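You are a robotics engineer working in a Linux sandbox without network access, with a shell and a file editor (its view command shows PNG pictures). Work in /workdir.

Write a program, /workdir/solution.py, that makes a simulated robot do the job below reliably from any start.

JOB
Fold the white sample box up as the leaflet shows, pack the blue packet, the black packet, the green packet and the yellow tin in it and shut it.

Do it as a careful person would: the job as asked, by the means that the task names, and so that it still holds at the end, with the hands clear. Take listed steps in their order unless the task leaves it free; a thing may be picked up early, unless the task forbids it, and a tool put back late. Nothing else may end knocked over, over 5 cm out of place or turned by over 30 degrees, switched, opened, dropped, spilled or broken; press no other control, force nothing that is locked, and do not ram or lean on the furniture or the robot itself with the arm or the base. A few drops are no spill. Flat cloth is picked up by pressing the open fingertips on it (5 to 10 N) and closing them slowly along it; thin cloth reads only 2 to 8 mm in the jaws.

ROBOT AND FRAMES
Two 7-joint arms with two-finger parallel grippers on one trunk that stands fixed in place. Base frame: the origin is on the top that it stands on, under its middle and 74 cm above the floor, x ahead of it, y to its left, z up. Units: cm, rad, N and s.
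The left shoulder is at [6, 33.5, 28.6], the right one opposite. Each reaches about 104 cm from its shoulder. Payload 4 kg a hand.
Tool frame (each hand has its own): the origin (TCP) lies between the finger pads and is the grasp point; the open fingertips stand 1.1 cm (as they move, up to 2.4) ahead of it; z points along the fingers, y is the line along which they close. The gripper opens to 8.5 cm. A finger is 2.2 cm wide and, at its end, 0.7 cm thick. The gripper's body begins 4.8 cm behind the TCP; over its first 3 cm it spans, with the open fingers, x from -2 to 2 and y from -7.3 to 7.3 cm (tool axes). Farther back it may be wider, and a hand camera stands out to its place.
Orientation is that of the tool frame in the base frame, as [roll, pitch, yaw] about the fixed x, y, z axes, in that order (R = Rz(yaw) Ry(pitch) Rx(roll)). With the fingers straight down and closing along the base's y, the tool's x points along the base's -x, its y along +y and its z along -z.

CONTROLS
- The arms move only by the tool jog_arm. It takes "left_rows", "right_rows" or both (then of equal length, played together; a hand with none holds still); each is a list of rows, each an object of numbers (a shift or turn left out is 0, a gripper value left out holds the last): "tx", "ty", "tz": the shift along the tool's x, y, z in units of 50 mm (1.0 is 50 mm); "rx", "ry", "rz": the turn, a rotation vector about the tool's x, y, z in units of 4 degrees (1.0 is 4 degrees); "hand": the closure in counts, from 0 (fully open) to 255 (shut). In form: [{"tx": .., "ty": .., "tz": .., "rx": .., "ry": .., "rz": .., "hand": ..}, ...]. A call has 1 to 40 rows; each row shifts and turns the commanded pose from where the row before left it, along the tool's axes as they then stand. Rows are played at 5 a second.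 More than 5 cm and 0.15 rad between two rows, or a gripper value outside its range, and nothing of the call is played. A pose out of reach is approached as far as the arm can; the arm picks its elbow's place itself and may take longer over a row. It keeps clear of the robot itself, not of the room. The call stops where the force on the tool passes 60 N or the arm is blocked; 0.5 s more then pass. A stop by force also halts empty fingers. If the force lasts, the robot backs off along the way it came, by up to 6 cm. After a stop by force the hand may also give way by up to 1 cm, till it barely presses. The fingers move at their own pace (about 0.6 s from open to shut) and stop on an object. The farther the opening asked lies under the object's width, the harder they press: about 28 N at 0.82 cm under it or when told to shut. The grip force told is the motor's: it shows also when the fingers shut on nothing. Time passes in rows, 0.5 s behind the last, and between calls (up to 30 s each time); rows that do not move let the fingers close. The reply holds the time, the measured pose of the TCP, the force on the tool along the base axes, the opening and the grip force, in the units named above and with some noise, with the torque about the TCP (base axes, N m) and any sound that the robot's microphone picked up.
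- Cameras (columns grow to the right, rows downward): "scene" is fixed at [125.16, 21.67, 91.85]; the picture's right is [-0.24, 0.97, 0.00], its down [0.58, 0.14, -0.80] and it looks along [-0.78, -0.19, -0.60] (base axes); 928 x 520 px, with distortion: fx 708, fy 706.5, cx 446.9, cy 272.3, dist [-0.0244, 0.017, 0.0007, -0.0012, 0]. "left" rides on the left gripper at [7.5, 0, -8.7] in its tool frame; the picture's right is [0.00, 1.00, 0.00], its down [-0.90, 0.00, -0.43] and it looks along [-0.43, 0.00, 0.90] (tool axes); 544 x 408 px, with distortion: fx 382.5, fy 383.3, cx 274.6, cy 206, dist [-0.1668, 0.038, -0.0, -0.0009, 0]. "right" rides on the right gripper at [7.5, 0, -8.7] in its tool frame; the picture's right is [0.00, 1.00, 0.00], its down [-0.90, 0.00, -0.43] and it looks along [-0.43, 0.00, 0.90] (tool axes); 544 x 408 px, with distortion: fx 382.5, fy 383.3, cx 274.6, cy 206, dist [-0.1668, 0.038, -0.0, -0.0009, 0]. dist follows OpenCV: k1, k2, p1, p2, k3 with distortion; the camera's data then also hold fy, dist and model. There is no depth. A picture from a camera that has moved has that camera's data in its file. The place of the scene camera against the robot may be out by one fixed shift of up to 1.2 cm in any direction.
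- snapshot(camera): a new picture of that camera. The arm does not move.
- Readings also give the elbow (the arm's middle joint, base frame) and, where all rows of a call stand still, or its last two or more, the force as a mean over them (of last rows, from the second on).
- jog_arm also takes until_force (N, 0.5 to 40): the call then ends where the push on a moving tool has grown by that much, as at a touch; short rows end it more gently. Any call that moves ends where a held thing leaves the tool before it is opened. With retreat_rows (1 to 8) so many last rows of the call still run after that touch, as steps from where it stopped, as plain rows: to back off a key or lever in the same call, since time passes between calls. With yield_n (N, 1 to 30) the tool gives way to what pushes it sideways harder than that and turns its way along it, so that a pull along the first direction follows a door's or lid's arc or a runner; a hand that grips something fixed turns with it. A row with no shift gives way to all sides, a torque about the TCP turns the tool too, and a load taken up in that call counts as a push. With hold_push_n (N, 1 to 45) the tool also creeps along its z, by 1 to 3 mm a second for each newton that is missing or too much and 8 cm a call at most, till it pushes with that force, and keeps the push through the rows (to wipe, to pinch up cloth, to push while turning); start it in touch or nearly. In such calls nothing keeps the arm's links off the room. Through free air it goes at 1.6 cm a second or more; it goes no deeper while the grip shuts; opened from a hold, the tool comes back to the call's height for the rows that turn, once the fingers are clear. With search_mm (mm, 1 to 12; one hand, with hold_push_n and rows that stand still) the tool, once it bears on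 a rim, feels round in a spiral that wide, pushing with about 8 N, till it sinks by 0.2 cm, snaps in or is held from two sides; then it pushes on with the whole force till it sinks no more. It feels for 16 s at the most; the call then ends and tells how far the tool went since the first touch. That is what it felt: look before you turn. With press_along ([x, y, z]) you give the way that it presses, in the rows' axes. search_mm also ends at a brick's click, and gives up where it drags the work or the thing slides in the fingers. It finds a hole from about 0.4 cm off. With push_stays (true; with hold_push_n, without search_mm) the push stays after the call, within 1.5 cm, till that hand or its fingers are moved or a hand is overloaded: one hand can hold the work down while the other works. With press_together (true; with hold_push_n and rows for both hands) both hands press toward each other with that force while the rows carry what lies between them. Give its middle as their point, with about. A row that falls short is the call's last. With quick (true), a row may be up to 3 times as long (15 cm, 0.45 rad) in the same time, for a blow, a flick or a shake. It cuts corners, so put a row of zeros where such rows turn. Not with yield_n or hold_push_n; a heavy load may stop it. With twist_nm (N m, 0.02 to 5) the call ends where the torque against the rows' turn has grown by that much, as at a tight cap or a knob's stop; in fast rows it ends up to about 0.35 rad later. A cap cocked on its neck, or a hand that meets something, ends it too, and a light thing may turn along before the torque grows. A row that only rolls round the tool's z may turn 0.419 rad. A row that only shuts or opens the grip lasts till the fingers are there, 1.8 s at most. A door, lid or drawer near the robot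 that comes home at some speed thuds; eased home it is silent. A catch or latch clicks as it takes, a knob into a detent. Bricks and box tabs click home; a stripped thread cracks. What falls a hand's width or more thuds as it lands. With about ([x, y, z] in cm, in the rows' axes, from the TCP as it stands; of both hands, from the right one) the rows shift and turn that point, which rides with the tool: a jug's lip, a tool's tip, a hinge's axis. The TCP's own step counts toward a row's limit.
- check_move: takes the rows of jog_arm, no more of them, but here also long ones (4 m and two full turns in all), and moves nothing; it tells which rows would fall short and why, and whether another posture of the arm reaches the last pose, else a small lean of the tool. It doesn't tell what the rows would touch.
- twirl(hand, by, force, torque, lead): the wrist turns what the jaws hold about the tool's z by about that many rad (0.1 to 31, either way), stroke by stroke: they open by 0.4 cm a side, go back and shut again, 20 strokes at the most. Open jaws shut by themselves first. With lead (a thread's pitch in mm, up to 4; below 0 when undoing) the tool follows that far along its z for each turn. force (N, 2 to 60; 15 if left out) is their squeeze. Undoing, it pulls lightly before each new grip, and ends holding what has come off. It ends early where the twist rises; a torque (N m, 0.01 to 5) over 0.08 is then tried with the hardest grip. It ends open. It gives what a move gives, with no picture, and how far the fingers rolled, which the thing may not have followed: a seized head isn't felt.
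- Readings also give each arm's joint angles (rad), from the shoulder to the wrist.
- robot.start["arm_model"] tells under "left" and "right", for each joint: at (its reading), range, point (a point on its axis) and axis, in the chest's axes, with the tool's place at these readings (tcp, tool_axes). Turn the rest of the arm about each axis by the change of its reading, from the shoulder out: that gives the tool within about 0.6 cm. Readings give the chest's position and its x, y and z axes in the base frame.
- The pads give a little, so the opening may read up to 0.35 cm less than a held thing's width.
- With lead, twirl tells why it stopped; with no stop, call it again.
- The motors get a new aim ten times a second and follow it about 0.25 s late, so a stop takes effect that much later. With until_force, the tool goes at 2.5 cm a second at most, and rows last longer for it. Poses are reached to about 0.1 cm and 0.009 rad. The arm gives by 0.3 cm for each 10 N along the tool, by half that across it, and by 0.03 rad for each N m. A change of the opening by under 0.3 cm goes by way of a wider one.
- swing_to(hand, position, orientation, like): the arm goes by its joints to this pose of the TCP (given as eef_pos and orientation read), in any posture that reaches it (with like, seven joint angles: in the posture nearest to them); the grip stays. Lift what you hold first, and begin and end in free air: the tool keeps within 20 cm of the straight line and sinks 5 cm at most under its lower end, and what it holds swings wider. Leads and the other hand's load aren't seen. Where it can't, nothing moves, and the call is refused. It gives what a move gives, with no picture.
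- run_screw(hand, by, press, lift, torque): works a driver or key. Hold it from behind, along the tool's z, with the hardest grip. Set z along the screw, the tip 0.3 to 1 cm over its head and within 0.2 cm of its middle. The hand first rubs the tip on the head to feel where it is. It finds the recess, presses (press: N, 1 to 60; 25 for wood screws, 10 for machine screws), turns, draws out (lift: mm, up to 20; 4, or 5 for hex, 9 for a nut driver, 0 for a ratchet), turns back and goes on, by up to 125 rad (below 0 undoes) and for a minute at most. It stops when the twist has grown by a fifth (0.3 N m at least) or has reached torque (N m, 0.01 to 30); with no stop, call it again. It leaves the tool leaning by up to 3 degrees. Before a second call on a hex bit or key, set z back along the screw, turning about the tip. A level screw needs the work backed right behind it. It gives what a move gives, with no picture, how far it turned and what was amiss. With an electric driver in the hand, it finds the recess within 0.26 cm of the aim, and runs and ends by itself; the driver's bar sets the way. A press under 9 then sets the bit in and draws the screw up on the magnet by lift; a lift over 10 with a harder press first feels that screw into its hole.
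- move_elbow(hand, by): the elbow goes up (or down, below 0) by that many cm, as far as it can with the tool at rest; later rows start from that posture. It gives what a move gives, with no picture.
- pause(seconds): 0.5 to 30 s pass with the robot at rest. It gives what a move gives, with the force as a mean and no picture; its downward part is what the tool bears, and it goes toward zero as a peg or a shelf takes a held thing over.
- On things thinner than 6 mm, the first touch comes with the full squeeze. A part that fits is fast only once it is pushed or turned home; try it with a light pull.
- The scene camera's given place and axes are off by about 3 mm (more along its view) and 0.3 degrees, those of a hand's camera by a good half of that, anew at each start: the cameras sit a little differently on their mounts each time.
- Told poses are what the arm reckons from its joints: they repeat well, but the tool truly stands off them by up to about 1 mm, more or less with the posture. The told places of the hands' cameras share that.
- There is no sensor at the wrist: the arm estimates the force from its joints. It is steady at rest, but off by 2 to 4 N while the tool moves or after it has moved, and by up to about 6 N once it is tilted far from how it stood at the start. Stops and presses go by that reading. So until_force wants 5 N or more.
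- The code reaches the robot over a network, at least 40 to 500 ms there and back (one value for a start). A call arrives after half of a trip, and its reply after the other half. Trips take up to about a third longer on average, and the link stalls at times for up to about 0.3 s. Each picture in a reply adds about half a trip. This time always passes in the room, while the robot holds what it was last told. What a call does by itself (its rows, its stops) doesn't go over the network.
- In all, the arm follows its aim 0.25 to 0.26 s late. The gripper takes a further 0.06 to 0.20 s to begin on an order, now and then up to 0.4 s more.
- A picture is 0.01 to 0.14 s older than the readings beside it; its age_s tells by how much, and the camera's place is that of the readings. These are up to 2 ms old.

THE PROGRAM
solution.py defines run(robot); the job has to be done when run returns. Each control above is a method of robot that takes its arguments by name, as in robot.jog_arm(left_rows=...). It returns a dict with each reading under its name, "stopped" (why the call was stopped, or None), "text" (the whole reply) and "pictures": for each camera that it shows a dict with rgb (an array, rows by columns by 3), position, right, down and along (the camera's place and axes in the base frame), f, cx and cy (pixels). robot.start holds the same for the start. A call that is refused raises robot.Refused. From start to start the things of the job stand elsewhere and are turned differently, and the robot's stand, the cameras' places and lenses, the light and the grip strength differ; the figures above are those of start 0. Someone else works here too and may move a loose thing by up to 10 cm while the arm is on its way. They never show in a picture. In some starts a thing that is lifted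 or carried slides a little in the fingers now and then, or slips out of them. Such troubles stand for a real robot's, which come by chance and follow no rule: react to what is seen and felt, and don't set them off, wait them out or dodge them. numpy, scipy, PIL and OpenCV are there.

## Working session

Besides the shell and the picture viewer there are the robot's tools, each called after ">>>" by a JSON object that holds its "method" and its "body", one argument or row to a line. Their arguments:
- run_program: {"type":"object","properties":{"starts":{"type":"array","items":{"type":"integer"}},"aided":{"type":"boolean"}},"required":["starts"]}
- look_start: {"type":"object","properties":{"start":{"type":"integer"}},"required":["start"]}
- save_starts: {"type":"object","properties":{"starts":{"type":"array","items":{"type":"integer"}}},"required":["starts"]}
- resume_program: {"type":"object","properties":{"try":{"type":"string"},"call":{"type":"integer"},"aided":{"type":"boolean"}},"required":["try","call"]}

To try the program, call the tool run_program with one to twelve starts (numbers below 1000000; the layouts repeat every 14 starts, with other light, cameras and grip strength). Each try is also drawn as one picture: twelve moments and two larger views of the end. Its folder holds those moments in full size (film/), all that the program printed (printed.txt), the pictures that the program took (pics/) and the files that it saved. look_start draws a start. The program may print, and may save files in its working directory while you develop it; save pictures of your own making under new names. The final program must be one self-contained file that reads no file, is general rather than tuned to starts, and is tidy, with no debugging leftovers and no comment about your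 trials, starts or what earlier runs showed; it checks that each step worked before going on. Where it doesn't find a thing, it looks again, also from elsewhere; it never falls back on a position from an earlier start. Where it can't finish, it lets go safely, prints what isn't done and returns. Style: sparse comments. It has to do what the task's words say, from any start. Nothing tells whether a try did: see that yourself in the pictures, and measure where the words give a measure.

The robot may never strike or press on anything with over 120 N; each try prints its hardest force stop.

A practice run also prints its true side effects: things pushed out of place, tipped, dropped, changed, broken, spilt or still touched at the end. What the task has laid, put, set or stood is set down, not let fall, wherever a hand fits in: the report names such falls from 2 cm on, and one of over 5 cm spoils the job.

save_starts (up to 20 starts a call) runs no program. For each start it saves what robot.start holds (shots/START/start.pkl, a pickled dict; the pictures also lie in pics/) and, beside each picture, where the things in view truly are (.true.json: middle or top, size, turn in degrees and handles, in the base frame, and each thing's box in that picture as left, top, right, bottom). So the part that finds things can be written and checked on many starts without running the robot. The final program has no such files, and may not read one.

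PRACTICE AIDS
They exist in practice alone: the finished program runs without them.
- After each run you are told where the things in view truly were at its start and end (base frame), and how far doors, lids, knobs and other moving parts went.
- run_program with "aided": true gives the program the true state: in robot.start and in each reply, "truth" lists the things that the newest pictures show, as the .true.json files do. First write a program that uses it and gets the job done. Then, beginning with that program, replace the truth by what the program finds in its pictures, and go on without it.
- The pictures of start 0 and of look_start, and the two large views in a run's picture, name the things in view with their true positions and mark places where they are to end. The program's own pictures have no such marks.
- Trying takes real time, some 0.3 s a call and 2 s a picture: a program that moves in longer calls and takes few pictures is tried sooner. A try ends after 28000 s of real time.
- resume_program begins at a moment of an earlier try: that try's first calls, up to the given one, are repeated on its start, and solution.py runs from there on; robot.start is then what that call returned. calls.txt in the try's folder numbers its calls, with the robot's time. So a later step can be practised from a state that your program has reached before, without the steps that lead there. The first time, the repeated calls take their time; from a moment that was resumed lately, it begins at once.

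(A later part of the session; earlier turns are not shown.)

View /workdir/dev/v.png

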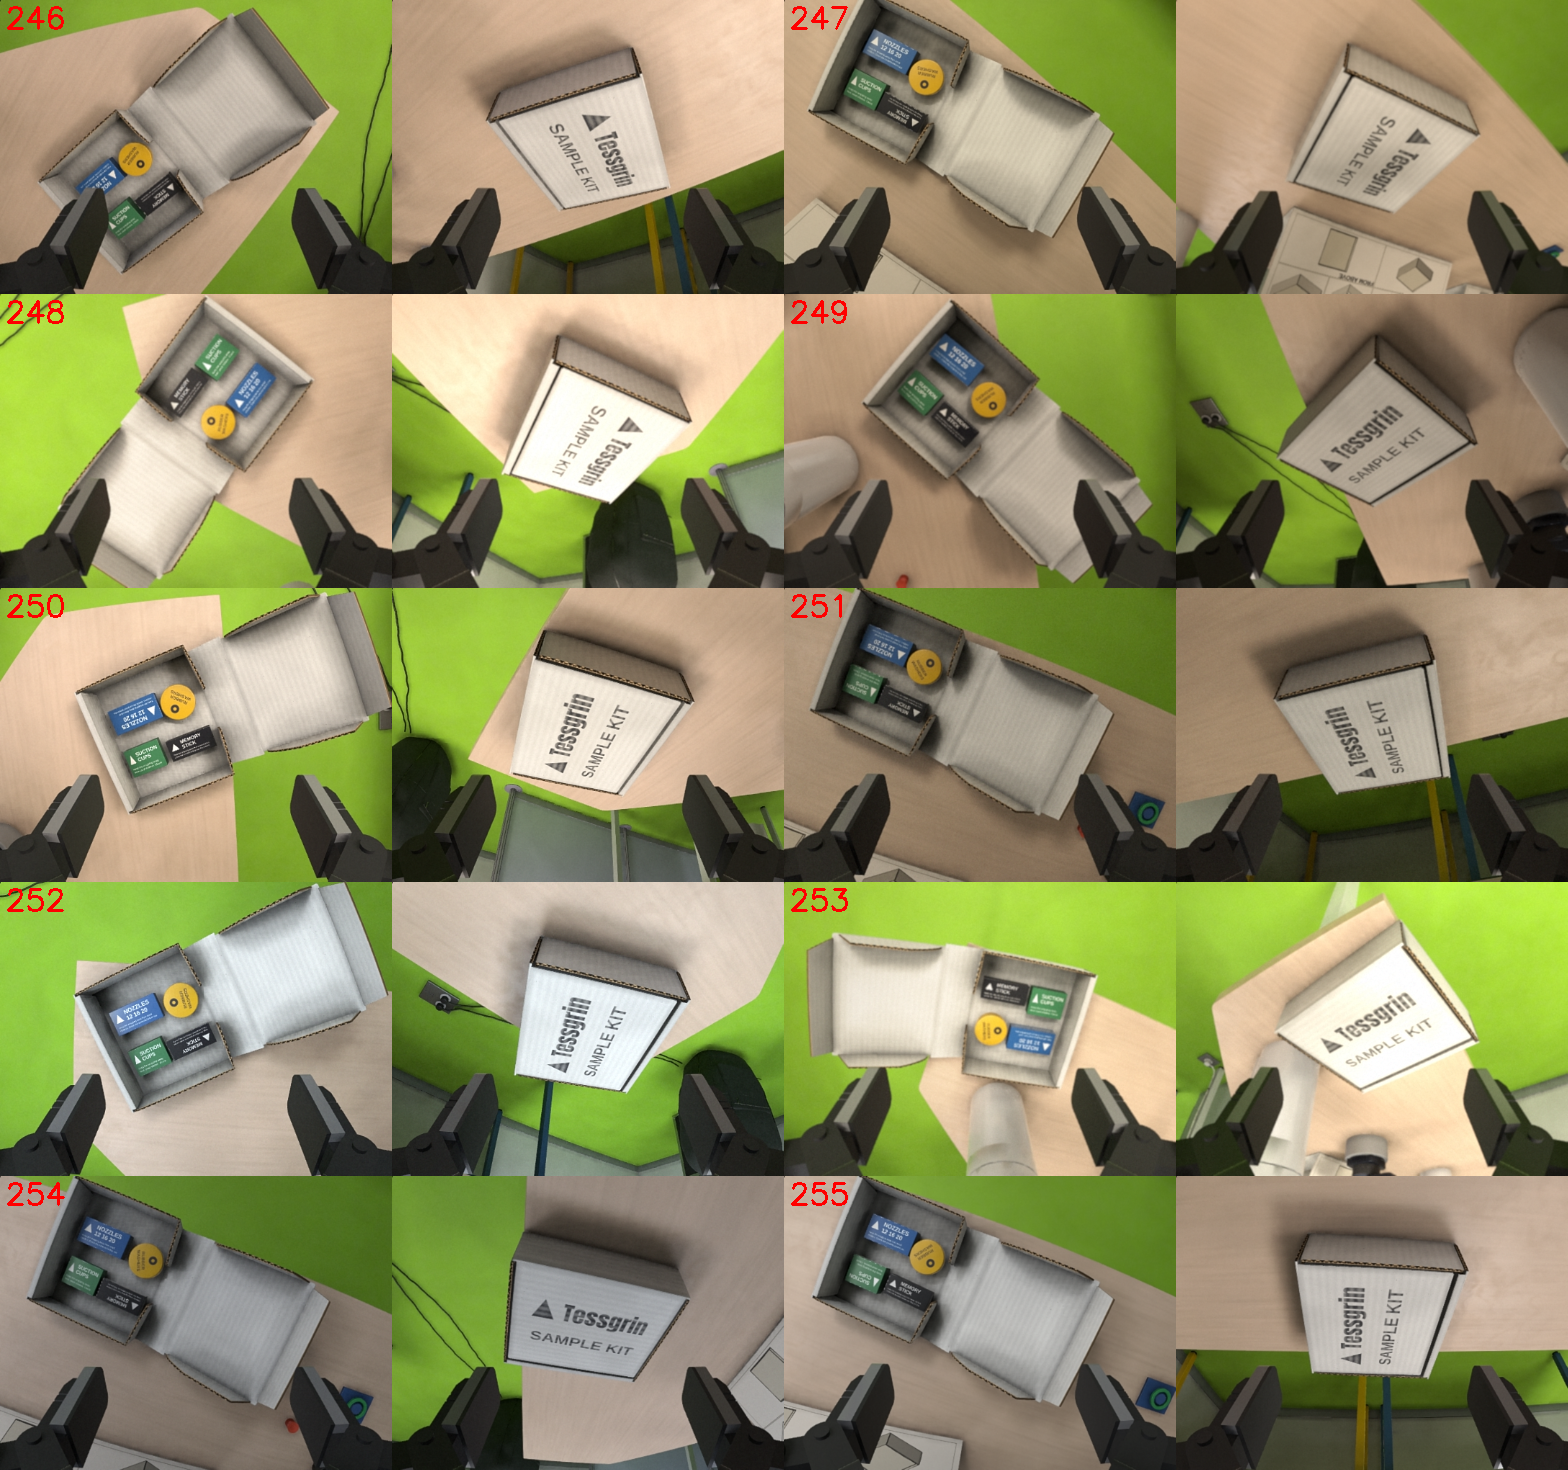

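View /workdir/runs/087_start252/film.png

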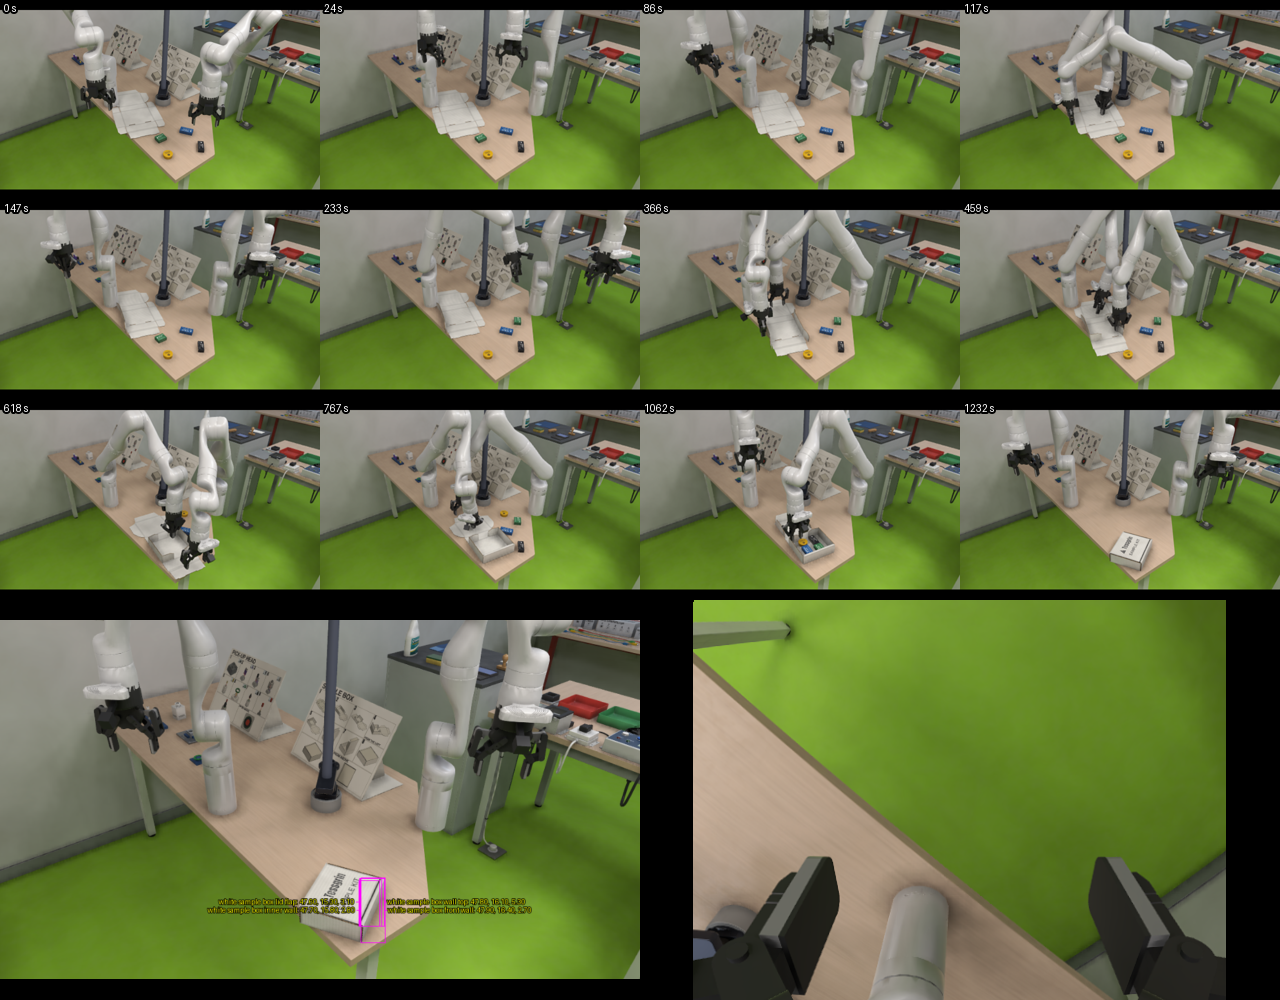

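>>> {"method": "run_program", "body": {
  "starts": [256,257,258,259,260,261,262,263,264,270],
  "aided": false
}}

```text
start 256: the program ran to its end; ended at 1492 s after 528 calls; force stops 0; side effects: none; picture: runs/088_start256/film.png
truly, at the start (base frame, cm): white sample box middle [23.4, -28.4, 0.2], turned 43.0 degrees; blue packet middle [43.9, -49.1, 1.0], turned -65.0 degrees; white sample box inside top [23.3, -28.2, 0.3], turned 43.0 degrees; black packet middle [36.5, -51.3, 0.9], turned -43.0 degrees; green packet middle [45.0, -19.1, 1.0], turned 74.0 degrees; yellow tin middle [25.6, -57.4, 0.9], turned 0.0 degrees; white sample box right front ear middle [38.6, -28.1, 0.2], turned to -0.0 degrees (shut 90.0, open 0.0); white sample box right side middle [31.6, -20.7, 0.2], turned to -0.0 degrees (shut 90.0, open 0.0); leaflet middle [27.0, 8.3, 13.3], turned -55.0 degrees; white sample box right back ear middle [24.5, -13.3, 0.2], turned to 0.0 degrees (shut 90.0, open 0.0); white sample box front wall middle [30.4, -35.8, 0.2], turned to -0.0 degrees (shut 90.0, open 0.0)
truly, at the end (base frame, cm): white sample box middle [31.4, -28.2, 0.2], turned -137.0 degrees; blue packet middle [32.0, -23.9, 1.3], turned -46.0 degrees; white sample box inside top [31.5, -28.3, 0.3], turned -137.0 degrees; black packet middle [31.3, -32.9, 1.2], turned 132.0 degrees; green packet middle [27.0, -28.1, 1.3], turned -47.0 degrees; yellow tin middle [35.9, -29.7, 1.2], turned 132.0 degrees; white sample box lid middle [31.8, -28.7, 5.3], turned to 92.4 degrees (shut 90.0, open 0.0); white sample box back wall middle [36.7, -33.9, 2.7], turned to 87.5 degrees (shut 90.0, open 0.0); white sample box right back ear middle [32.1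, -37.5, 2.7], turned to 89.4 degrees (shut 90.0, open 0.0); white sample box left back ear middle [40.6, -29.6, 2.7], turned to 89.4 degrees (shut 90.0, open 0.0); white sample box right lid wing middle [25.8, -34.0, 3.3], turned to 94.3 degrees (shut 90.0, open 0.0); white sample box left lid wing middle [37.5, -23.0, 3.3], turned to 94.5 degrees (shut 90.0, open 0.0); white sample box right side middle [25.0, -34.1, 2.7], turned to 89.3 degrees (shut 90.0, open 0.0); white sample box wall top middle [26.3, -22.8, 5.3], turned to 84.1 degrees (shut 90.0, open 0.0); white sample box left side middle [37.7, -22.3, 2.7], turned to 89.3 degrees (shut 90.0, open 0.0); white sample box lid flap middle [26.9, -23.4, 3.2], turned to 86.2 degrees (shut 90.0, open 0.0)
truly, parts that move: white sample box right front ear turns from 90 (shut) to 0 (open) degrees: -0 at the start, -27.9 to 158.8 on the way, 89.6 at the end; white sample box right side turns from 90 (shut) to 0 (open) degrees: -0 at the start, -0 to 146.9 on the way, 89.3 at the end; white sample box right back ear turns from 90 (shut) to 0 (open) degrees: 0 at the start, -27.9 to 155 on the way, 89.4 at the end; white sample box front wall turns from 90 (shut) to 0 (open) degrees: -0 at the start, -0.1 to 90.9 on the way, 89.5 at the end; white sample box inner wall turns from 90 (shut) to 0 (open) degrees: -0 at the start, -0 to 121.6 on the way, 96.1 at the end; white sample box wall top turns from 90 (shut) to 0 (open) degrees: -0 at the start, -0.4 to 84.3 on the way, 84.1 at the end; white sample box left front ear turns from 90 (shut) to 0 (open) degrees: -0 at the start, -27.9 to 151.7 on the way, 89.6 at the end; white sample box back wall turns from 90 (shut) to 0 (open) degrees: -0 at the start, -0.4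 to 90.5 on the way, 87.5 at the end
The box is folded, packed and shut.

start 257: the program ran to its end; ended at 1676 s after 581 calls; force stops 0; side effects: none; picture: runs/088_start257/film.png
truly, at the start (base frame, cm): white sample box middle [13.4, -16.3, 0.2], turned 33.0 degrees; blue packet middle [28.7, -50.5, 1.0], turned 32.0 degrees; white sample box inside top [13.4, -16.1, 0.3], turned 33.0 degrees; black packet middle [31.7, -34.6, 0.9], turned -74.0 degrees; green packet middle [39.3, -39.4, 1.0], turned -49.0 degrees; yellow tin middle [23.9, -43.2, 0.9], turned 92.0 degrees; leaflet middle [26.5, 8.0, 13.3], turned -49.0 degrees; white sample box right front ear middle [28.4, -18.8, 0.2], turned to -0.0 degrees (shut 90.0, open 0.0); white sample box right side middle [22.9, -10.2, 0.2], turned to -0.0 degrees (shut 90.0, open 0.0); white sample box inner wall middle [22.1, -29.6, 0.2], turned to -0.0 degrees (shut 90.0, open 0.0); white sample box wall top middle [20.6, -27.3, 0.2], turned to -0.0 degrees (shut 90.0, open 0.0); white sample box right back ear middle [17.3, -1.6, 0.2], turned to 0.0 degrees (shut 90.0, open 0.0); white sample box front wall middle [19.0, -24.8, 0.2], turned to -0.0 degrees (shut 90.0, open 0.0)
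truly, at the end (base frame, cm): white sample box middle [33.2, -33.4, 0.2], turned -133.0 degrees; blue packet middle [33.7, -29.5, 1.3], turned 137.0 degrees; black packet middle [33.2, -37.9, 1.2], turned 137.0 degrees; green packet middle [28.7, -33.4, 1.3], turned 137.0 degrees; yellow tin middle [37.9, -34.5, 1.2], turned -132.0 degrees; white sample box lid middle [33.6, -33.8, 5.2], turned to 91.1 degrees (shut 90.0, open 0.0); white sample box back wall middle [38.9, -38.7, 2.7], turned to 89.3 degrees (shut 90.0, open 0.0); white sample box right back ear middle [34.7, -42.7, 2.7], turned to 89.6 degrees (shut 90.0, open 0.0); white sample box left back ear middle [42.6, -34.1, 2.7], turned to 89.6 degrees (shut 90.0, open 0.0); white sample box right lid wing middle [28.0, -39.5, 3.3], turned to 95.8 degrees (shut 90.0, open 0.0); white sample box wall top middle [27.8, -28.4, 5.3], turned to 86.9 degrees (shut 90.0, open 0.0); white sample box left lid wing middle [38.9, -27.7, 3.3], turned to 94.4 degrees (shut 90.0, open 0.0); white sample box right side middle [27.3, -39.8, 2.7], turned to 89.3 degrees (shut 90.0, open 0.0); white sample box left side middle [39.1, -27.1, 2.7], turned to 89.3 degrees (shut 90.0, open 0.0); white sample box lid flap middle [28.4, -28.9, 3.0], turned to 87.7 degrees (shut 90.0, open 0.0); white sample box inner wall middle [28.1, -28.7, 2.8], turned to 93.5 degrees (shut 90.0, open 0.0)
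truly, parts that move: white sample box right front ear turns from 90 (shut) to 0 (open) degrees: -0 at the start, -26.6 to 154.5 on the way, 89.6 at the end; white sample box right side turns from 90 (shut) to 0 (open) degrees: -0 at the start, -0 to 145.9 on the way, 89.3 at the end; white sample box inner wall turns from 90 (shut) to 0 (open) degrees: -0 at the start, -0.2 to 110.3 on the way, 93.5 at the end; white sample box wall top turns from 90 (shut) to 0 (open) degrees: -0 at the start, -0.9 to 95.8 on the way, 86.9 at the end; white sample box right back ear turns from 90 (shut) to 0 (open) degrees: 0 at the start, -26.5 to 154.8 on the way, 89.6 at the end; white sample box front wall turns from 90 (shut) to 0 (open) degrees: -0 at the start, -0.2 to 90.6 on the way, 89.5 at the end; white sample box right lid wing turns from 90 (shut) to 0 (open) degrees: 0 at the start, 0 to 170.1 on the way, 95.8 at the end; white sample box back wall turns from 90 (shut) to 0 (open) degrees: -0 at the start, -1.1 to 90.5 on the way, 89.3 at the end
Setback: the right hand met something on its way down
The box is folded, packed and shut.

start 258: the program ran to its end; ended at 966 s after 371 calls; force stops 0; side effects: none; picture: runs/088_start258/film.png
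truly, at the start (base frame, cm): white sample box middle [51.4, 2.6, 0.2], turned -157.0 degrees; blue packet middle [55.5, 30.8, 1.0], turned 26.0 degrees; white sample box inside top [51.5, 2.4, 0.3], turned -157.0 degrees; black packet middle [55.7, 39.6, 0.9], turned 57.0 degrees; green packet middle [41.2, 34.3, 1.0], turned 163.0 degrees; yellow tin middle [31.4, 30.2, 0.9], turned -103.0 degrees; leaflet middle [18.5, -4.0, 13.3], turned 88.0 degrees; white sample box right side middle [41.1, -1.8, 0.2], turned to -0.0 degrees (shut 90.0, open 0.0); white sample box right front ear middle [37.1, 7.6, 0.2], turned to -0.0 degrees (shut 90.0, open 0.0); white sample box right back ear middle [45.1, -11.2, 0.2], turned to 0.0 degrees (shut 90.0, open 0.0); white sample box front wall middle [47.4, 12.0, 0.2], turned to -0.0 degrees (shut 90.0, open 0.0); white sample box back wall middle [55.4, -6.8, 0.2], turned to -0.0 degrees (shut 90.0, open 0.0); white sample box wall top middle [46.3, 14.6, 0.2], turned to -0.0 degrees (shut 90.0, open 0.0); white sample box right lid wing middle [50.0, -20.0, 0.2], turned to 0.0 degrees (shut 90.0, open 0.0); white sample box inner wall middle [45.2, 17.3, 0.2], turned to -0.0 degrees (shut 90.0, open 0.0); white sample box lid middle [59.2, -15.8, 0.2], turned to -0.0 degrees (shut 90.0, open 0.0)
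truly, at the end (base frame, cm): green packet middle [54.3, 2.4, 1.3], turned -96.0 degrees; yellow tin middle [58.5, -5.5, 1.2], turned 130.0 degrees; red suction cup middle [43.0, -44.0, 0.9], turned -90.0 degrees; black nozzle holder middle [37.0, -53.0, 2.6], turned -90.0 degrees; green seal ring middle [49.0, -53.0, 1.5], turned -90.0 degrees; seal rest middle [49.0, -53.0, 0.8], turned 90.0 degrees
truly, parts that move: white sample box right side turns from 90 (shut) to 0 (open) degrees: -0 at the start, -0 to 150.3 on the way, 89.3 at the end; white sample box right front ear turns from 90 (shut) to 0 (open) degrees: -0 at the start, -42.1 to 153.7 on the way, 89.6 at the end; white sample box right back ear turns from 90 (shut) to 0 (open) degrees: 0 at the start, -42 to 155.9 on the way, 89.6 at the end; white sample box front wall turns from 90 (shut) to 0 (open) degrees: -0 at the start, -0.1 to 90.6 on the way, 89.5 at the end; white sample box back wall turns from 90 (shut) to 0 (open) degrees: -0 at the start, -0.3 to 90.5 on the way, 89.6 at the end; white sample box wall top turns from 90 (shut) to 0 (open) degrees: -0 at the start, -0 to 87.4 on the way, 85.6 at the end; white sample box right lid wing turns from 90 (shut) to 0 (open) degrees: 0 at the start, 0 to 166.5 on the way, 93.5 at the end; white sample box inner wall turns from 90 (shut) to 0 (open) degrees: -0 at the start, -0 to 120.8 on the way, 94.8 at the end
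The box is folded, packed and shut.

start 259: the program ran to its end; ended at 992 s after 359 calls; force stops 0; side effects: none; picture: runs/088_start259/film.png
truly, at the start (base frame, cm): white sample box middle [52.2, 13.5, 0.2], turned 177.0 degrees; blue packet middle [44.9, 42.5, 1.0], turned 176.0 degrees; white sample box inside top [52.2, 13.3, 0.3], turned 177.0 degrees; black packet middle [42.9, 56.3, 0.9], turned 22.0 degrees; green packet middle [53.5, 51.1, 1.0], turned 156.0 degrees; yellow tin middle [61.8, 44.5, 0.9], turned -1.0 degrees; white sample box right back ear middle [40.5, 3.9, 0.2], turned to 0.0 degrees (shut 90.0, open 0.0); white sample box right side middle [41.0, 14.0, 0.2], turned to -0.0 degrees (shut 90.0, open 0.0); white sample box back wall middle [51.7, 3.3, 0.2], turned to -0.0 degrees (shut 90.0, open 0.0); white sample box right lid wing middle [41.1, -6.2, 0.2], turned to 0.0 degrees (shut 90.0, open 0.0); white sample box lid middle [51.3, -6.4, 0.2], turned to -0.0 degrees (shut 90.0, open 0.0); white sample box right front ear middle [41.5, 24.3, 0.2], turned to -0.0 degrees (shut 90.0, open 0.0); white sample box front wall middle [52.7, 23.7, 0.2], turned to -0.0 degrees (shut 90.0, open 0.0); white sample box left back ear middle [62.9, 2.8, 0.2], turned to 0.0 degrees (shut 90.0, open 0.0); white sample box left side middle [63.4, 13.0, 0.2], turned to -0.0 degrees (shut 90.0, open 0.0); white sample box wall top middle [52.9, 26.6, 0.2], turned to -0.0 degrees (shut 90.0, open 0.0)
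truly, at the end (base frame, cm): white sample box middle [53.7, 1.3, 0.2], turned 178.0 degrees; black nozzle holder middle [37.0, -43.0, 2.6], turned -90.0 degrees; red suction cup middle [43.0, -34.0, 0.9], turned -90.0 degrees; green seal ring middle [49.0, -43.0, 1.5], turned -90.0 degrees; seal rest middle [49.0, -43.0, 0.8], turned 90.0 degrees; grey end plate middle [41.0, -64.0, 1.8], turned 90.0 degrees
truly, parts that move: white sample box right back ear turns from 90 (shut) to 0 (open) degrees: 0 at the start, -27.8 to 153.1 on the way, 89.5 at the end; white sample box right side turns from 90 (shut) to 0 (open) degrees: -0 at the start, -0 to 146.3 on the way, 89.3 at the end; white sample box back wall turns from 90 (shut) to 0 (open) degrees: -0 at the start, -0.5 to 90.5 on the way, 88.3 at the end; white sample box right lid wing turns from 90 (shut) to 0 (open) degrees: 0 at the start, 0 to 168 on the way, 94.7 at the end; white sample box lid turns from 90 (shut) to 0 (open) degrees: -0 at the start, -0.3 to 92.3 on the way, 92.3 at the end; white sample box right front ear turns from 90 (shut) to 0 (open) degrees: -0 at the start, -27.8 to 152.9 on the way, 89.6 at the end; white sample box front wall turns from 90 (shut) to 0 (open) degrees: -0 at the start, -0.1 to 90.7 on the way, 89.5 at the end; white sample box left back ear turns from 90 (shut) to 0 (open) degrees: 0 at the start, -25.5 to 154.2 on the way, 89.5 at the end
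The box is folded, packed and shut.

start 260: the program ran to its end; ended at 1215 s after 409 calls; force stops 0; side effects: none; picture: runs/088_start260/film.png
truly, at the start (base frame, cm): white sample box middle [23.9, 0.4, 0.2], turned 161.0 degrees; blue packet middle [46.9, 22.1, 1.0], turned -132.0 degrees; white sample box inside top [23.8, 0.2, 0.3], turned 161.0 degrees; black packet middle [39.3, 15.0, 0.9], turned 98.0 degrees; green packet middle [23.9, 27.3, 1.0], turned -176.0 degrees; yellow tin middle [41.2, 29.8, 0.9], turned 13.0 degrees; white sample box left front ear middle [37.8, 6.4, 0.2], turned to -0.0 degrees (shut 90.0, open 0.0); white sample box left side middle [34.5, -3.3, 0.2], turned to 0.0 degrees (shut 90.0, open 0.0); white sample box front wall middle [27.2, 10.1, 0.2], turned to -0.0 degrees (shut 90.0, open 0.0); white sample box wall top middle [28.1, 12.8, 0.2], turned to -0.0 degrees (shut 90.0, open 0.0); white sample box inner wall middle [29.1, 15.5, 0.2], turned to -0.0 degrees (shut 90.0, open 0.0); white sample box left back ear middle [31.1, -12.9, 0.2], turned to 0.0 degrees (shut 90.0, open 0.0); white sample box back wall middle [20.5, -9.3, 0.2], turned to -0.0 degrees (shut 90.0, open 0.0); white sample box right front ear middle [16.6, 13.7, 0.2], turned to -0.0 degrees (shut 90.0, open 0.0); white sample box right side middle [13.3, 4.1, 0.2], turned to -0.0 degrees (shut 90.0, open 0.0); white sample box left lid wing middle [26.9, -22.1, 0.2], turned to 0.0 degrees (shut 90.0, open 0.0)
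truly, at the end (base frame, cm): white sample box middle [35.2, 13.5, 0.2], turned -60.0 degrees; white sample box left back ear middle [38.6, 22.2, 2.7], turned to 89.4 degrees (shut 90.0, open 0.0); white sample box left lid wing middle [31.5, 20.7, 3.3], turned to 93.6 degrees (shut 90.0, open 0.0); white sample box left side middle [30.8, 21.0, 2.7], turned to 89.3 degrees (shut 90.0, open 0.0); white sample box back wall middle [41.9, 17.4, 2.7], turned to 87.5 degrees (shut 90.0, open 0.0); white sample box lid middle [35.8, 13.8, 5.3], turned to 92.4 degrees (shut 90.0, open 0.0)
truly, parts that move: white sample box left front ear turns from 90 (shut) to 0 (open) degrees: -0 at the start, -26.4 to 154.8 on the way, 89.6 at the end; white sample box left side turns from 90 (shut) to 0 (open) degrees: 0 at the start, 0 to 145.8 on the way, 89.3 at the end; white sample box front wall turns from 90 (shut) to 0 (open) degrees: -0 at the start, -0.4 to 90.6 on the way, 89.5 at the end; white sample box wall top turns from 90 (shut) to 0 (open) degrees: -0 at the start, -1 to 84.5 on the way, 84.4 at the end; white sample box inner wall turns from 90 (shut) to 0 (open) degrees: -0 at the start, -0 to 120.9 on the way, 96 at the end; white sample box left back ear turns from 90 (shut) to 0 (open) degrees: 0 at the start, -26.4 to 157 on the way, 89.4 at the end; white sample box back wall turns from 90 (shut) to 0 (open) degrees: -0 at the start, -0.3 to 90.5 on the way, 87.5 at the end; white sample box right front ear turns from 90 (shut) to 0 (open) degrees: -0 at the start, -27.9 to 158 on the way, 89.6 at the end
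The box is folded, packed and shut.

start 261: the program ran to its end; ended at 1056 s after 390 calls; force stops 0; side effects: none; picture: runs/088_start261/film.png
truly, at the start (base frame, cm): white sample box middle [50.6, 11.6, 0.2], turned 160.0 degrees; blue packet middle [59.4, 45.3, 1.0], turned -92.0 degrees; white sample box inside top [50.6, 11.4, 0.3], turned 160.0 degrees; black packet middle [52.9, 36.4, 0.9], turned 36.0 degrees; green packet middle [32.2, 41.6, 1.0], turned -13.0 degrees; yellow tin middle [50.1, 53.6, 0.9], turned -165.0 degrees; white sample box right back ear middle [36.7, 5.8, 0.2], turned to 0.0 degrees (shut 90.0, open 0.0); leaflet middle [19.9, -4.7, 13.3], turned 92.0 degrees; white sample box right side middle [40.1, 15.4, 0.2], turned to -0.0 degrees (shut 90.0, open 0.0); white sample box right lid wing middle [34.2, -4.1, 0.2], turned to 0.0 degrees (shut 90.0, open 0.0); white sample box back wall middle [47.2, 2.0, 0.2], turned to -0.0 degrees (shut 90.0, open 0.0); white sample box lid middle [43.9, -7.2, 0.2], turned to -0.0 degrees (shut 90.0, open 0.0); white sample box right front ear middle [43.5, 25.0, 0.2], turned to -0.0 degrees (shut 90.0, open 0.0); white sample box left back ear middle [57.7, -1.8, 0.2], turned to 0.0 degrees (shut 90.0, open 0.0); white sample box lid flap middle [40.8, -15.9, 0.2], turned to 0.0 degrees (shut 90.0, open 0.0); white sample box front wall middle [54.1, 21.2, 0.2], turned to -0.0 degrees (shut 90.0, open 0.0)
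truly, at the end (base frame, cm): white sample box wall top middle [44.6, 26.4, 5.3], turned to 84.7 degrees (shut 90.0, open 0.0); black nozzle holder middle [37.0, -43.0, 2.6], turned -90.0 degrees; red suction cup middle [43.0, -34.0, 0.9], turned -90.0 degrees; green seal ring middle [49.0, -43.0, 1.5], turned -90.0 degrees; white sample box front wall middle [44.4, 26.7, 2.7], turned to 89.5 degrees (shut 90.0, open 0.0); white sample box lid flap middle [44.8, 25.7, 3.1], turned to 87.6 degrees (shut 90.0, open 0.0); white sample box inner wall middle [44.7, 26.1, 2.8], turned to 95.5 degrees (shut 90.0, open 0.0); seal rest middle [49.0, -43.0, 0.8], turned 90.0 degrees; white sample box lid middle [47.5, 19.0, 5.2], turned to 91.3 degrees (shut 90.0, open 0.0); white sample box left lid wing middle [54.8, 22.2, 3.3], turned to 97.3 degrees (shut 90.0, open 0.0); white sample box right lid wing middle [39.9, 16.3, 3.3], turned to 94.1 degrees (shut 90.0, open 0.0); white sample box left side middle [55.3, 22.8, 2.7], turned to 89.3 degrees (shut 90.0, open 0.0); white sample box right side middle [39.2, 16.4, 2.7], turned to 89.3 degrees (shut 90.0, open 0.0); grey end plate middle [41.0, -64.0, 1.8], turned 90.0 degrees
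truly, parts that move: white sample box right back ear turns from 90 (shut) to 0 (open) degrees: 0 at the start, -27.9 to 155.3 on the way, 89.5 at the end; white sample box right side turns from 90 (shut) to 0 (open) degrees: -0 at the start, -0 to 146.7 on the way, 89.3 at the end; white sample box right lid wing turns from 90 (shut) to 0 (open) degrees: 0 at the start, 0 to 166.8 on the way, 94.1 at the end; white sample box back wall turns from 90 (shut) to 0 (open) degrees: -0 at the start, -0.1 to 90.5 on the way, 89.1 at the end; white sample box lid turns from 90 (shut) to 0 (open) degrees: -0 at the start, -0.4 to 91.3 on the way, 91.3 at the end; white sample box right front ear turns from 90 (shut) to 0 (open) degrees: -0 at the start, -27.9 to 154.4 on the way, 89.6 at the end; white sample box left back ear turns from 90 (shut) to 0 (open) degrees: 0 at the start, -27.1 to 154.8 on the way, 89.5 at the end; white sample box lid flap turns from 90 (shut) to 0 (open) degrees: 0 at the start, 0 to 113.9 on the way, 87.6 at the end
The box is folded, packed and shut.

start 262: the program ran to its end; ended at 1009 s after 361 calls; force stops 0; side effects: none; picture: runs/088_start262/film.png
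truly, at the start (base frame, cm): white sample box middle [12.2, -15.3, 0.2], turned 145.0 degrees; blue packet middle [39.7, 2.4, 1.0], turned 106.0 degrees; white sample box inside top [12.1, -15.4, 0.3], turned 145.0 degrees; black packet middle [4.0, 10.5, 0.9], turned -104.0 degrees; green packet middle [32.0, 9.2, 1.0], turned 93.0 degrees; yellow tin middle [26.0, 16.2, 0.9], turned 25.0 degrees; white sample box left front ear middle [27.2, -13.4, 0.2], turned to -0.0 degrees (shut 90.0, open 0.0); white sample box left side middle [21.3, -21.8, 0.2], turned to 0.0 degrees (shut 90.0, open 0.0); white sample box inner wall middle [21.4, -2.2, 0.2], turned to -0.0 degrees (shut 90.0, open 0.0); white sample box wall top middle [19.7, -4.6, 0.2], turned to -0.0 degrees (shut 90.0, open 0.0); white sample box front wall middle [18.1, -6.9, 0.2], turned to -0.0 degrees (shut 90.0, open 0.0); white sample box left back ear middle [15.4, -30.1, 0.2], turned to 0.0 degrees (shut 90.0, open 0.0)
truly, at the end (base frame, cm): white sample box middle [23.1, 0.0, 0.2], turned -75.0 degrees; blue packet middle [20.3, 2.5, 1.3], turned -166.0 degrees; white sample box inside top [23.2, 0.0, 0.3], turned -75.0 degrees; black packet middle [4.0, 10.5, 0.9], turned -104.0 degrees; green packet middle [11.9, 10.0, 1.0], turned 0.0 degrees; yellow tin middle [26.0, 16.2, 0.9], turned 25.0 degrees
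truly, parts that move: white sample box left front ear turns from 90 (shut) to 0 (open) degrees: -0 at the start, -27.9 to 151.3 on the way, 89.6 at the end; white sample box left side turns from 90 (shut) to 0 (open) degrees: 0 at the start, 0 to 146.3 on the way, 88.8 at the end; white sample box inner wall turns from 90 (shut) to 0 (open) degrees: -0 at the start, -0 to 121.7 on the way, 97.3 at the end; white sample box wall top turns from 90 (shut) to 0 (open) degrees: -0 at the start, -0 to 82 on the way, 81.8 at the end; white sample box front wall turns from 90 (shut) to 0 (open) degrees: -0 at the start, -0.1 to 90.8 on the way, 89.5 at the end; white sample box left back ear turns from 90 (shut) to 0 (open) degrees: 0 at the start, -27.8 to 153.5 on the way, 85.2 at the end; white sample box back wall turns from 90 (shut) to 0 (open) degrees: -0 at the start, -0.8 to 1.5 on the way, 0 at the end; white sample box right side turns from 90 (shut) to 0 (open) degrees: -0 at the start, -0 to 147.5 on the way, 88.9 at the end
Setback: no hand can move the black packet
Setback: no hand can move the black packet
Setback: no hand can move the black packet
Setback: no hand can move the black packet
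Setback: no hand can move the black packet
Setback: no hand can move the black packet
Setback: no hand can move the black packet
Setback: no hand can move the black packet
Stopped, as no hand can move the black packet. Not done: black packet, green packet, yellow tin, back, lid

start 263: the program ran to its end; ended at 1485 s after 526 calls; force stops 0; side effects: none; picture: runs/088_start263/film.png
truly, at the start (base frame, cm): white sample box middle [19.9, -7.7, 0.2], turned -161.0 degrees; blue packet middle [28.6, 16.1, 1.0], turned 104.0 degrees; white sample box inside top [19.9, -7.9, 0.3], turned -161.0 degrees; black packet middle [27.9, 28.1, 0.9], turned -35.0 degrees; green packet middle [1.5, 24.2, 1.0], turned -175.0 degrees; yellow tin middle [17.9, 22.7, 0.9], turned 79.0 degrees; white sample box left side middle [30.5, -4.1, 0.2], turned to 0.0 degrees (shut 90.0, open 0.0); white sample box left front ear middle [27.2, 5.6, 0.2], turned to -0.0 degrees (shut 90.0, open 0.0); white sample box left back ear middle [33.8, -13.8, 0.2], turned to 0.0 degrees (shut 90.0, open 0.0); white sample box front wall middle [16.6, 2.0, 0.2], turned to -0.0 degrees (shut 90.0, open 0.0); white sample box wall top middle [15.7, 4.7, 0.2], turned to -0.0 degrees (shut 90.0, open 0.0); white sample box back wall middle [23.2, -17.4, 0.2], turned to -0.0 degrees (shut 90.0, open 0.0); white sample box inner wall middle [14.8, 7.4, 0.2], turned to -0.0 degrees (shut 90.0, open 0.0); white sample box left lid wing middle [36.0, -23.6, 0.2], turned to 0.0 degrees (shut 90.0, open 0.0); white sample box lid middle [26.3, -26.6, 0.2], turned to -0.0 degrees (shut 90.0, open 0.0); white sample box right side middle [9.3, -11.3, 0.2], turned to -0.0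 degrees (shut 90.0, open 0.0)
truly, at the end (base frame, cm): white sample box back wall middle [29.3, 35.7, 2.7], turned to 87.5 degrees (shut 90.0, open 0.0); white sample box lid middle [25.5, 29.8, 5.3], turned to 92.3 degrees (shut 90.0, open 0.0); white sample box left back ear middle [24.2, 38.5, 2.7], turned to 89.4 degrees (shut 90.0, open 0.0); white sample box right side middle [32.4, 24.5, 2.7], turned to 89.3 degrees (shut 90.0, open 0.0); white sample box left lid wing middle [18.6, 33.9, 3.3], turned to 93.9 degrees (shut 90.0, open 0.0); white sample box wall top middle [21.2, 23.0, 5.3], turned to 83.9 degrees (shut 90.0, open 0.0); white sample box left side middle [17.8, 33.9, 2.7], turned to 89.3 degrees (shut 90.0, open 0.0); white sample box lid flap middle [21.6, 23.6, 3.2], turned to 86.1 degrees (shut 90.0, open 0.0); white sample box inner wall middle [21.3, 23.3, 2.8], turned to 96.5 degrees (shut 90.0, open 0.0); white sample box front wall middle [21.0, 22.7, 2.7], turned to 89.5 degrees (shut 90.0, open 0.0)
truly, parts that move: white sample box left side turns from 90 (shut) to 0 (open) degrees: 0 at the start, 0 to 146.9 on the way, 89.3 at the end; white sample box left front ear turns from 90 (shut) to 0 (open) degrees: -0 at the start, -27.9 to 152.7 on the way, 89.6 at the end; white sample box left back ear turns from 90 (shut) to 0 (open) degrees: 0 at the start, -27.9 to 155.5 on the way, 89.4 at the end; white sample box front wall turns from 90 (shut) to 0 (open) degrees: -0 at the start, -0.4 to 90.8 on the way, 89.5 at the end; white sample box wall top turns from 90 (shut) to 0 (open) degrees: -0 at the start, -0.8 to 83.9 on the way, 83.9 at the end; white sample box back wall turns from 90 (shut) to 0 (open) degrees: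 -0 at the start, -0.7 to 90.5 on the way, 87.5 at the end; white sample box inner wall turns from 90 (shut) to 0 (open) degrees: -0 at the start, -0 to 121.8 on the way, 96.5 at the end; white sample box left lid wing turns from 90 (shut) to 0 (open) degrees: 0 at the start, 0 to 167.2 on the way, 93.9 at the end
The box is folded, packed and shut.

start 264: the program ran to its end; ended at 1568 s after 580 calls; force stops 0; side effects: none; picture: runs/088_start264/film.png
truly, at the start (base frame, cm): white sample box middle [10.7, -12.7, 0.2], turned 142.0 degrees; blue packet middle [33.4, -12.9, 1.0], turned -136.0 degrees; white sample box inside top [10.6, -12.8, 0.3], turned 142.0 degrees; black packet middle [12.2, 11.3, 0.9], turned -162.0 degrees; green packet middle [26.6, 7.0, 1.0], turned -69.0 degrees; yellow tin middle [35.1, -2.1, 0.9], turned 135.0 degrees; white sample box inner wall middle [20.5, -0.1, 0.2], turned to -0.0 degrees (shut 90.0, open 0.0); white sample box left front ear middle [25.9, -11.4, 0.2], turned to -0.0 degrees (shut 90.0, open 0.0); white sample box wall top middle [18.8, -2.3, 0.2], turned to -0.0 degrees (shut 90.0, open 0.0); white sample box left side middle [19.6, -19.5, 0.2], turned to 0.0 degrees (shut 90.0, open 0.0); white sample box front wall middle [17.0, -4.6, 0.2], turned to -0.0 degrees (shut 90.0, open 0.0); white sample box left back ear middle [13.3, -27.6, 0.2], turned to 0.0 degrees (shut 90.0, open 0.0); white sample box right front ear middle [8.2, 2.3, 0.2], turned to -0.0 degrees (shut 90.0, open 0.0)
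truly, at the end (base frame, cm): white sample box middle [38.8, -3.1, 0.2], turned -4.0 degrees; white sample box wall top middle [38.2, -10.5, 5.3], turned to 85.3 degrees (shut 90.0, open 0.0)
truly, parts that move: white sample box inner wall turns from 90 (shut) to 0 (open) degrees: -0 at the start, -0 to 120.2 on the way, 95.1 at the end; white sample box left front ear turns from 90 (shut) to 0 (open) degrees: -0 at the start, -27.9 to 154.3 on the way, 89.6 at the end; white sample box wall top turns from 90 (shut) to 0 (open) degrees: -0 at the start, -0 to 85.4 on the way, 85.3 at the end; white sample box left side turns from 90 (shut) to 0 (open) degrees: 0 at the start, 0 to 146.7 on the way, 89.3 at the end; white sample box front wall turns from 90 (shut) to 0 (open) degrees: -0 at the start, -0.1 to 90.7 on the way, 89.5 at the end; white sample box left back ear turns from 90 (shut) to 0 (open) degrees: 0 at the start, -27.9 to 155.9 on the way, 89.4 at the end; white sample box right front ear turns from 90 (shut) to 0 (open) degrees: -0 at the start, -31.6 to 152.5 on the way, 89.6 at the end; white sample box back wall turns from 90 (shut) to 0 (open) degrees: -0 at the start, -0.4 to 90.5 on the way, 87.5 at the end
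The box is folded, packed and shut.

start 270: the program ran to its end; ended at 1326 s after 470 calls; force stops 0; side effects: none; picture: runs/088_start270/film.png
truly, at the start (base frame, cm): white sample box middle [23.4, -28.4, 0.2], turned 43.0 degrees; blue packet middle [43.9, -49.1, 1.0], turned -65.0 degrees; white sample box inside top [23.3, -28.2, 0.3], turned 43.0 degrees; black packet middle [36.5, -51.3, 0.9], turned -43.0 degrees; green packet middle [45.0, -19.1, 1.0], turned 74.0 degrees; yellow tin middle [25.6, -57.4, 0.9], turned 0.0 degrees; white sample box right front ear middle [38.6, -28.1, 0.2], turned to -0.0 degrees (shut 90.0, open 0.0); white sample box inner wall middle [34.4, -40.0, 0.2], turned to -0.0 degrees (shut 90.0, open 0.0); white sample box wall top middle [32.4, -37.9, 0.2], turned to -0.0 degrees (shut 90.0, open 0.0); white sample box front wall middle [30.4, -35.8, 0.2], turned to -0.0 degrees (shut 90.0, open 0.0); white sample box right side middle [31.6, -20.7, 0.2], turned to -0.0 degrees (shut 90.0, open 0.0); leaflet middle [27.0, 8.3, 13.3], turned -55.0 degrees; white sample box left front ear middle [22.3, -43.5, 0.2], turned to -0.0 degrees (shut 90.0, open 0.0); white sample box right back ear middle [24.5, -13.3, 0.2], turned to 0.0 degrees (shut 90.0, open 0.0); white sample box left side middle [15.3, -36.1, 0.2], turned to 0.0 degrees (shut 90.0, open 0.0); white sample box back wall middle [16.4, -20.9, 0.2], turned to -0.0 degrees (shut 90.0, open 0.0)
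truly, at the end (base frame, cm): white sample box lid middle [31.7, -31.8, 5.2], turned to 91.4 degrees (shut 90.0, open 0.0); white sample box back wall middle [36.5, -37.1, 2.7], turned to 89.3 degrees (shut 90.0, open 0.0); white sample box left lid wing middle [37.4, -26.2, 3.2], turned to 95.6 degrees (shut 90.0, open 0.0); white sample box right lid wing middle [25.5, -37.0, 3.2], turned to 94.5 degrees (shut 90.0, open 0.0); white sample box wall top middle [26.4, -26.0, 5.3], turned to 85.0 degrees (shut 90.0, open 0.0); white sample box left side middle [37.7, -25.6, 2.7], turned to 89.3 degrees (shut 90.0, open 0.0); white sample box right side middle [24.9, -37.3, 2.7], turned to 89.3 degrees (shut 90.0, open 0.0); white sample box lid flap middle [26.8, -26.5, 3.0], turned to 87.4 degrees (shut 90.0, open 0.0); white sample box inner wall middle [26.6, -26.2, 2.8], turned to 95.3 degrees (shut 90.0, open 0.0); white sample box front wall middle [26.1, -25.7, 2.7], turned to 89.5 degrees (shut 90.0, open 0.0)
truly, parts that move: white sample box right front ear turns from 90 (shut) to 0 (open) degrees: -0 at the start, -27.9 to 158.2 on the way, 89.6 at the end; white sample box inner wall turns from 90 (shut) to 0 (open) degrees: -0 at the start, -0 to 114.9 on the way, 95.3 at the end; white sample box wall top turns from 90 (shut) to 0 (open) degrees: -0 at the start, -1 to 85.1 on the way, 85 at the end; white sample box front wall turns from 90 (shut) to 0 (open) degrees: -0 at the start, -0.5 to 90.6 on the way, 89.5 at the end; white sample box right side turns from 90 (shut) to 0 (open) degrees: -0 at the start, -0 to 146.8 on the way, 89.3 at the end; white sample box left front ear turns from 90 (shut) to 0 (open) degrees: -0 at the start, -30.8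 to 155.6 on the way, 89.6 at the end; white sample box right back ear turns from 90 (shut) to 0 (open) degrees: 0 at the start, -27.9 to 154.2 on the way, 89.6 at the end; white sample box left side turns from 90 (shut) to 0 (open) degrees: 0 at the start, 0 to 147.6 on the way, 89.3 at the end
The box is folded, packed and shut.
```

```bash
cd /workdir/dev; cat t6.py; ls ../runs | grep '^088'; cmp ../solution.py final087.py && echo same; cat t1.py; cat t5.py
```

```text
import cv2,numpy as np,os,json,sys
run,starts=sys.argv[1],range(int(sys.argv[2]),int(sys.argv[3]))
cells=[]
for s in starts:
    d=f'/workdir/runs/{run}_start{s}/pics/'; names=sorted(f for f in os.listdir(d) if f.endswith('png') and 'scene' not in f)
    def colours(im):
        h=cv2.cvtColor(im,cv2.COLOR_BGR2HSV).astype(int); blue=((h[...,0]>95)&(h[...,0]<125)&(h[...,1]>90)&(h[...,2]>60)).sum(); yel=((h[...,0]>15)&(h[...,0]<32)&(h[...,1]>150)&(h[...,2]>120)).sum(); return min(blue,yel)
    full=next(n for n in names[::-1] if colours(cv2.imread(d+n))>500 and json.load(open(d+n[:-3]+'json'))['position'][2]>33)
    pair=np.hstack([cv2.resize(cv2.imread(d+n),None,fx=.72,fy=.72) for n in (full,names[-1])]); cv2.putText(pair,str(s),(5,28),0,1,(0,0,255),2); cells.append(pair)
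cells+=[0*cells[0]]*(len(cells)%2)
cv2.imwrite('v.png',np.vstack([np.hstack(cells[i:i+2]) for i in range(0,len(cells),2)]))
088_start256
088_start257
088_start258
088_start259
088_start260
088_start261
088_start262
088_start263
088_start264
088_start270
same
exec(open('off.py').read()); exec(open('/workdir/src/g_job.py').read())
class FakeRig: pass
def job_of(run,n):
    d=state(run,n); j=Job.__new__(Job); j.rig=FakeRig(); j.rig.room=d['room']; j.planner=Planner(d['room'])
    j.place,j.angles,j.things,j.packed,j.whites=(d[k] for k in('place','angles','things','packed','whites'))
    j.views=[View(*raw,d['room']) for raw in d['views']]
    for v in j.views: v.balance(*j.whites[v.camera])
    j.groups=[g for g in ([s for s in g if s.name in d['todo']] for g in STEPS) if g]; j.repairs=0
    for a in ('carry','drag'): setattr(j,a,lambda *k,a=a: print('  ',a,k[0],k[1],'db',k[2].drawback,k[3]))
    return j
STEPS=all_steps()
if __name__=='__main__':
  ims=[]
  for n in (477,501,506):
    j=job_of('086_start236',n); print(n,j.packed)
    for name,pl in j.packed_places().items():
        p,q=fit_thing(j.views,name,pl,j.box,.2,[0]); print('  ',name,len(in_view(j.views,name,p)),'q%.2f'%q,to_local(j.place,p*[1,1,0])[:2])
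  vs,place,angles,truth=look('086_start236',506); show([wire(v,place,angles) for v in vs]+[look('086_start236',501)[0][0].rgb])
  j=job_of('086_start236',451); j.place=np.array([21.7,-9.1,-80.]); j.things['yellow tin']=np.array([8.1,12,150.]); j.things['green packet']=np.array([-.2,11.9,30.])
  try: j.pack('green packet')
  except Trouble as t: print(t)
  j.things['yellow tin']=np.array([20,-26,150.]); j.pack('green packet')
exec(open('t1.py').read().split("if __name__")[0])
def go(j,name):
    t=time.time(); j.look_at_box=lambda *a,**k:None
    j.carry=lambda n,h,g,tg,l=0: print('   ','PACK' if l else 'PARK',n,h,'db',g.drawback,'w',g.width,(to_local(j.place,tg*[1,1,0])[:2],tg[2]-j.place[2]) if l else tg)
    try: print('  ->',j.pack(name),[s.name for g in j.groups for s in g],'%.1fs'%(time.time()-t))
    except Trouble as e: print('  TROUBLE',e)
print('085-like black')
j=job_of('086_start236',440); j.place=np.array([21.7,-9.1,-80.]); j.things['yellow tin']=np.array([8.1,12,150.]); j.things['black packet']=np.r_[to_base(j.place,(-12.3,-3.5,0))[:2],10]; j.views=[]
go(j,'black packet')
print('085-like green')
j=job_of('086_start236',451); j.place=np.array([21.7,-9.1,-80.]); j.views=[]
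j.things['yellow tin']=np.array([8.1,12,150.]); j.packed['black packet']=np.array([2.14,2.36,91]); go(j,'green packet')
del j.things['green packet']; j.packed['green packet']=np.array([-3,4,90.]); go(j,'yellow tin')
print('blue astray')
j=job_of('086_start236',463); j.views=[]; j.packed['blue packet']=np.array([-1.8,0,90]); j.groups=j.groups; go(j,'yellow tin'); go(j,j.groups[0][0].name)
print('506'); j=job_of('086_start236',506); j.review(); print([s.name for g in j.groups for s in g])
j.things['green packet']=j.packed_places()['green packet']; del j.packed['green packet']; print(len(j.clearings('green packet')[0])); go(j,'green packet')
print('flat'); j=job_of('086_start236',29); print([len(j.clearings(n)[0]) for n in j.things])
```

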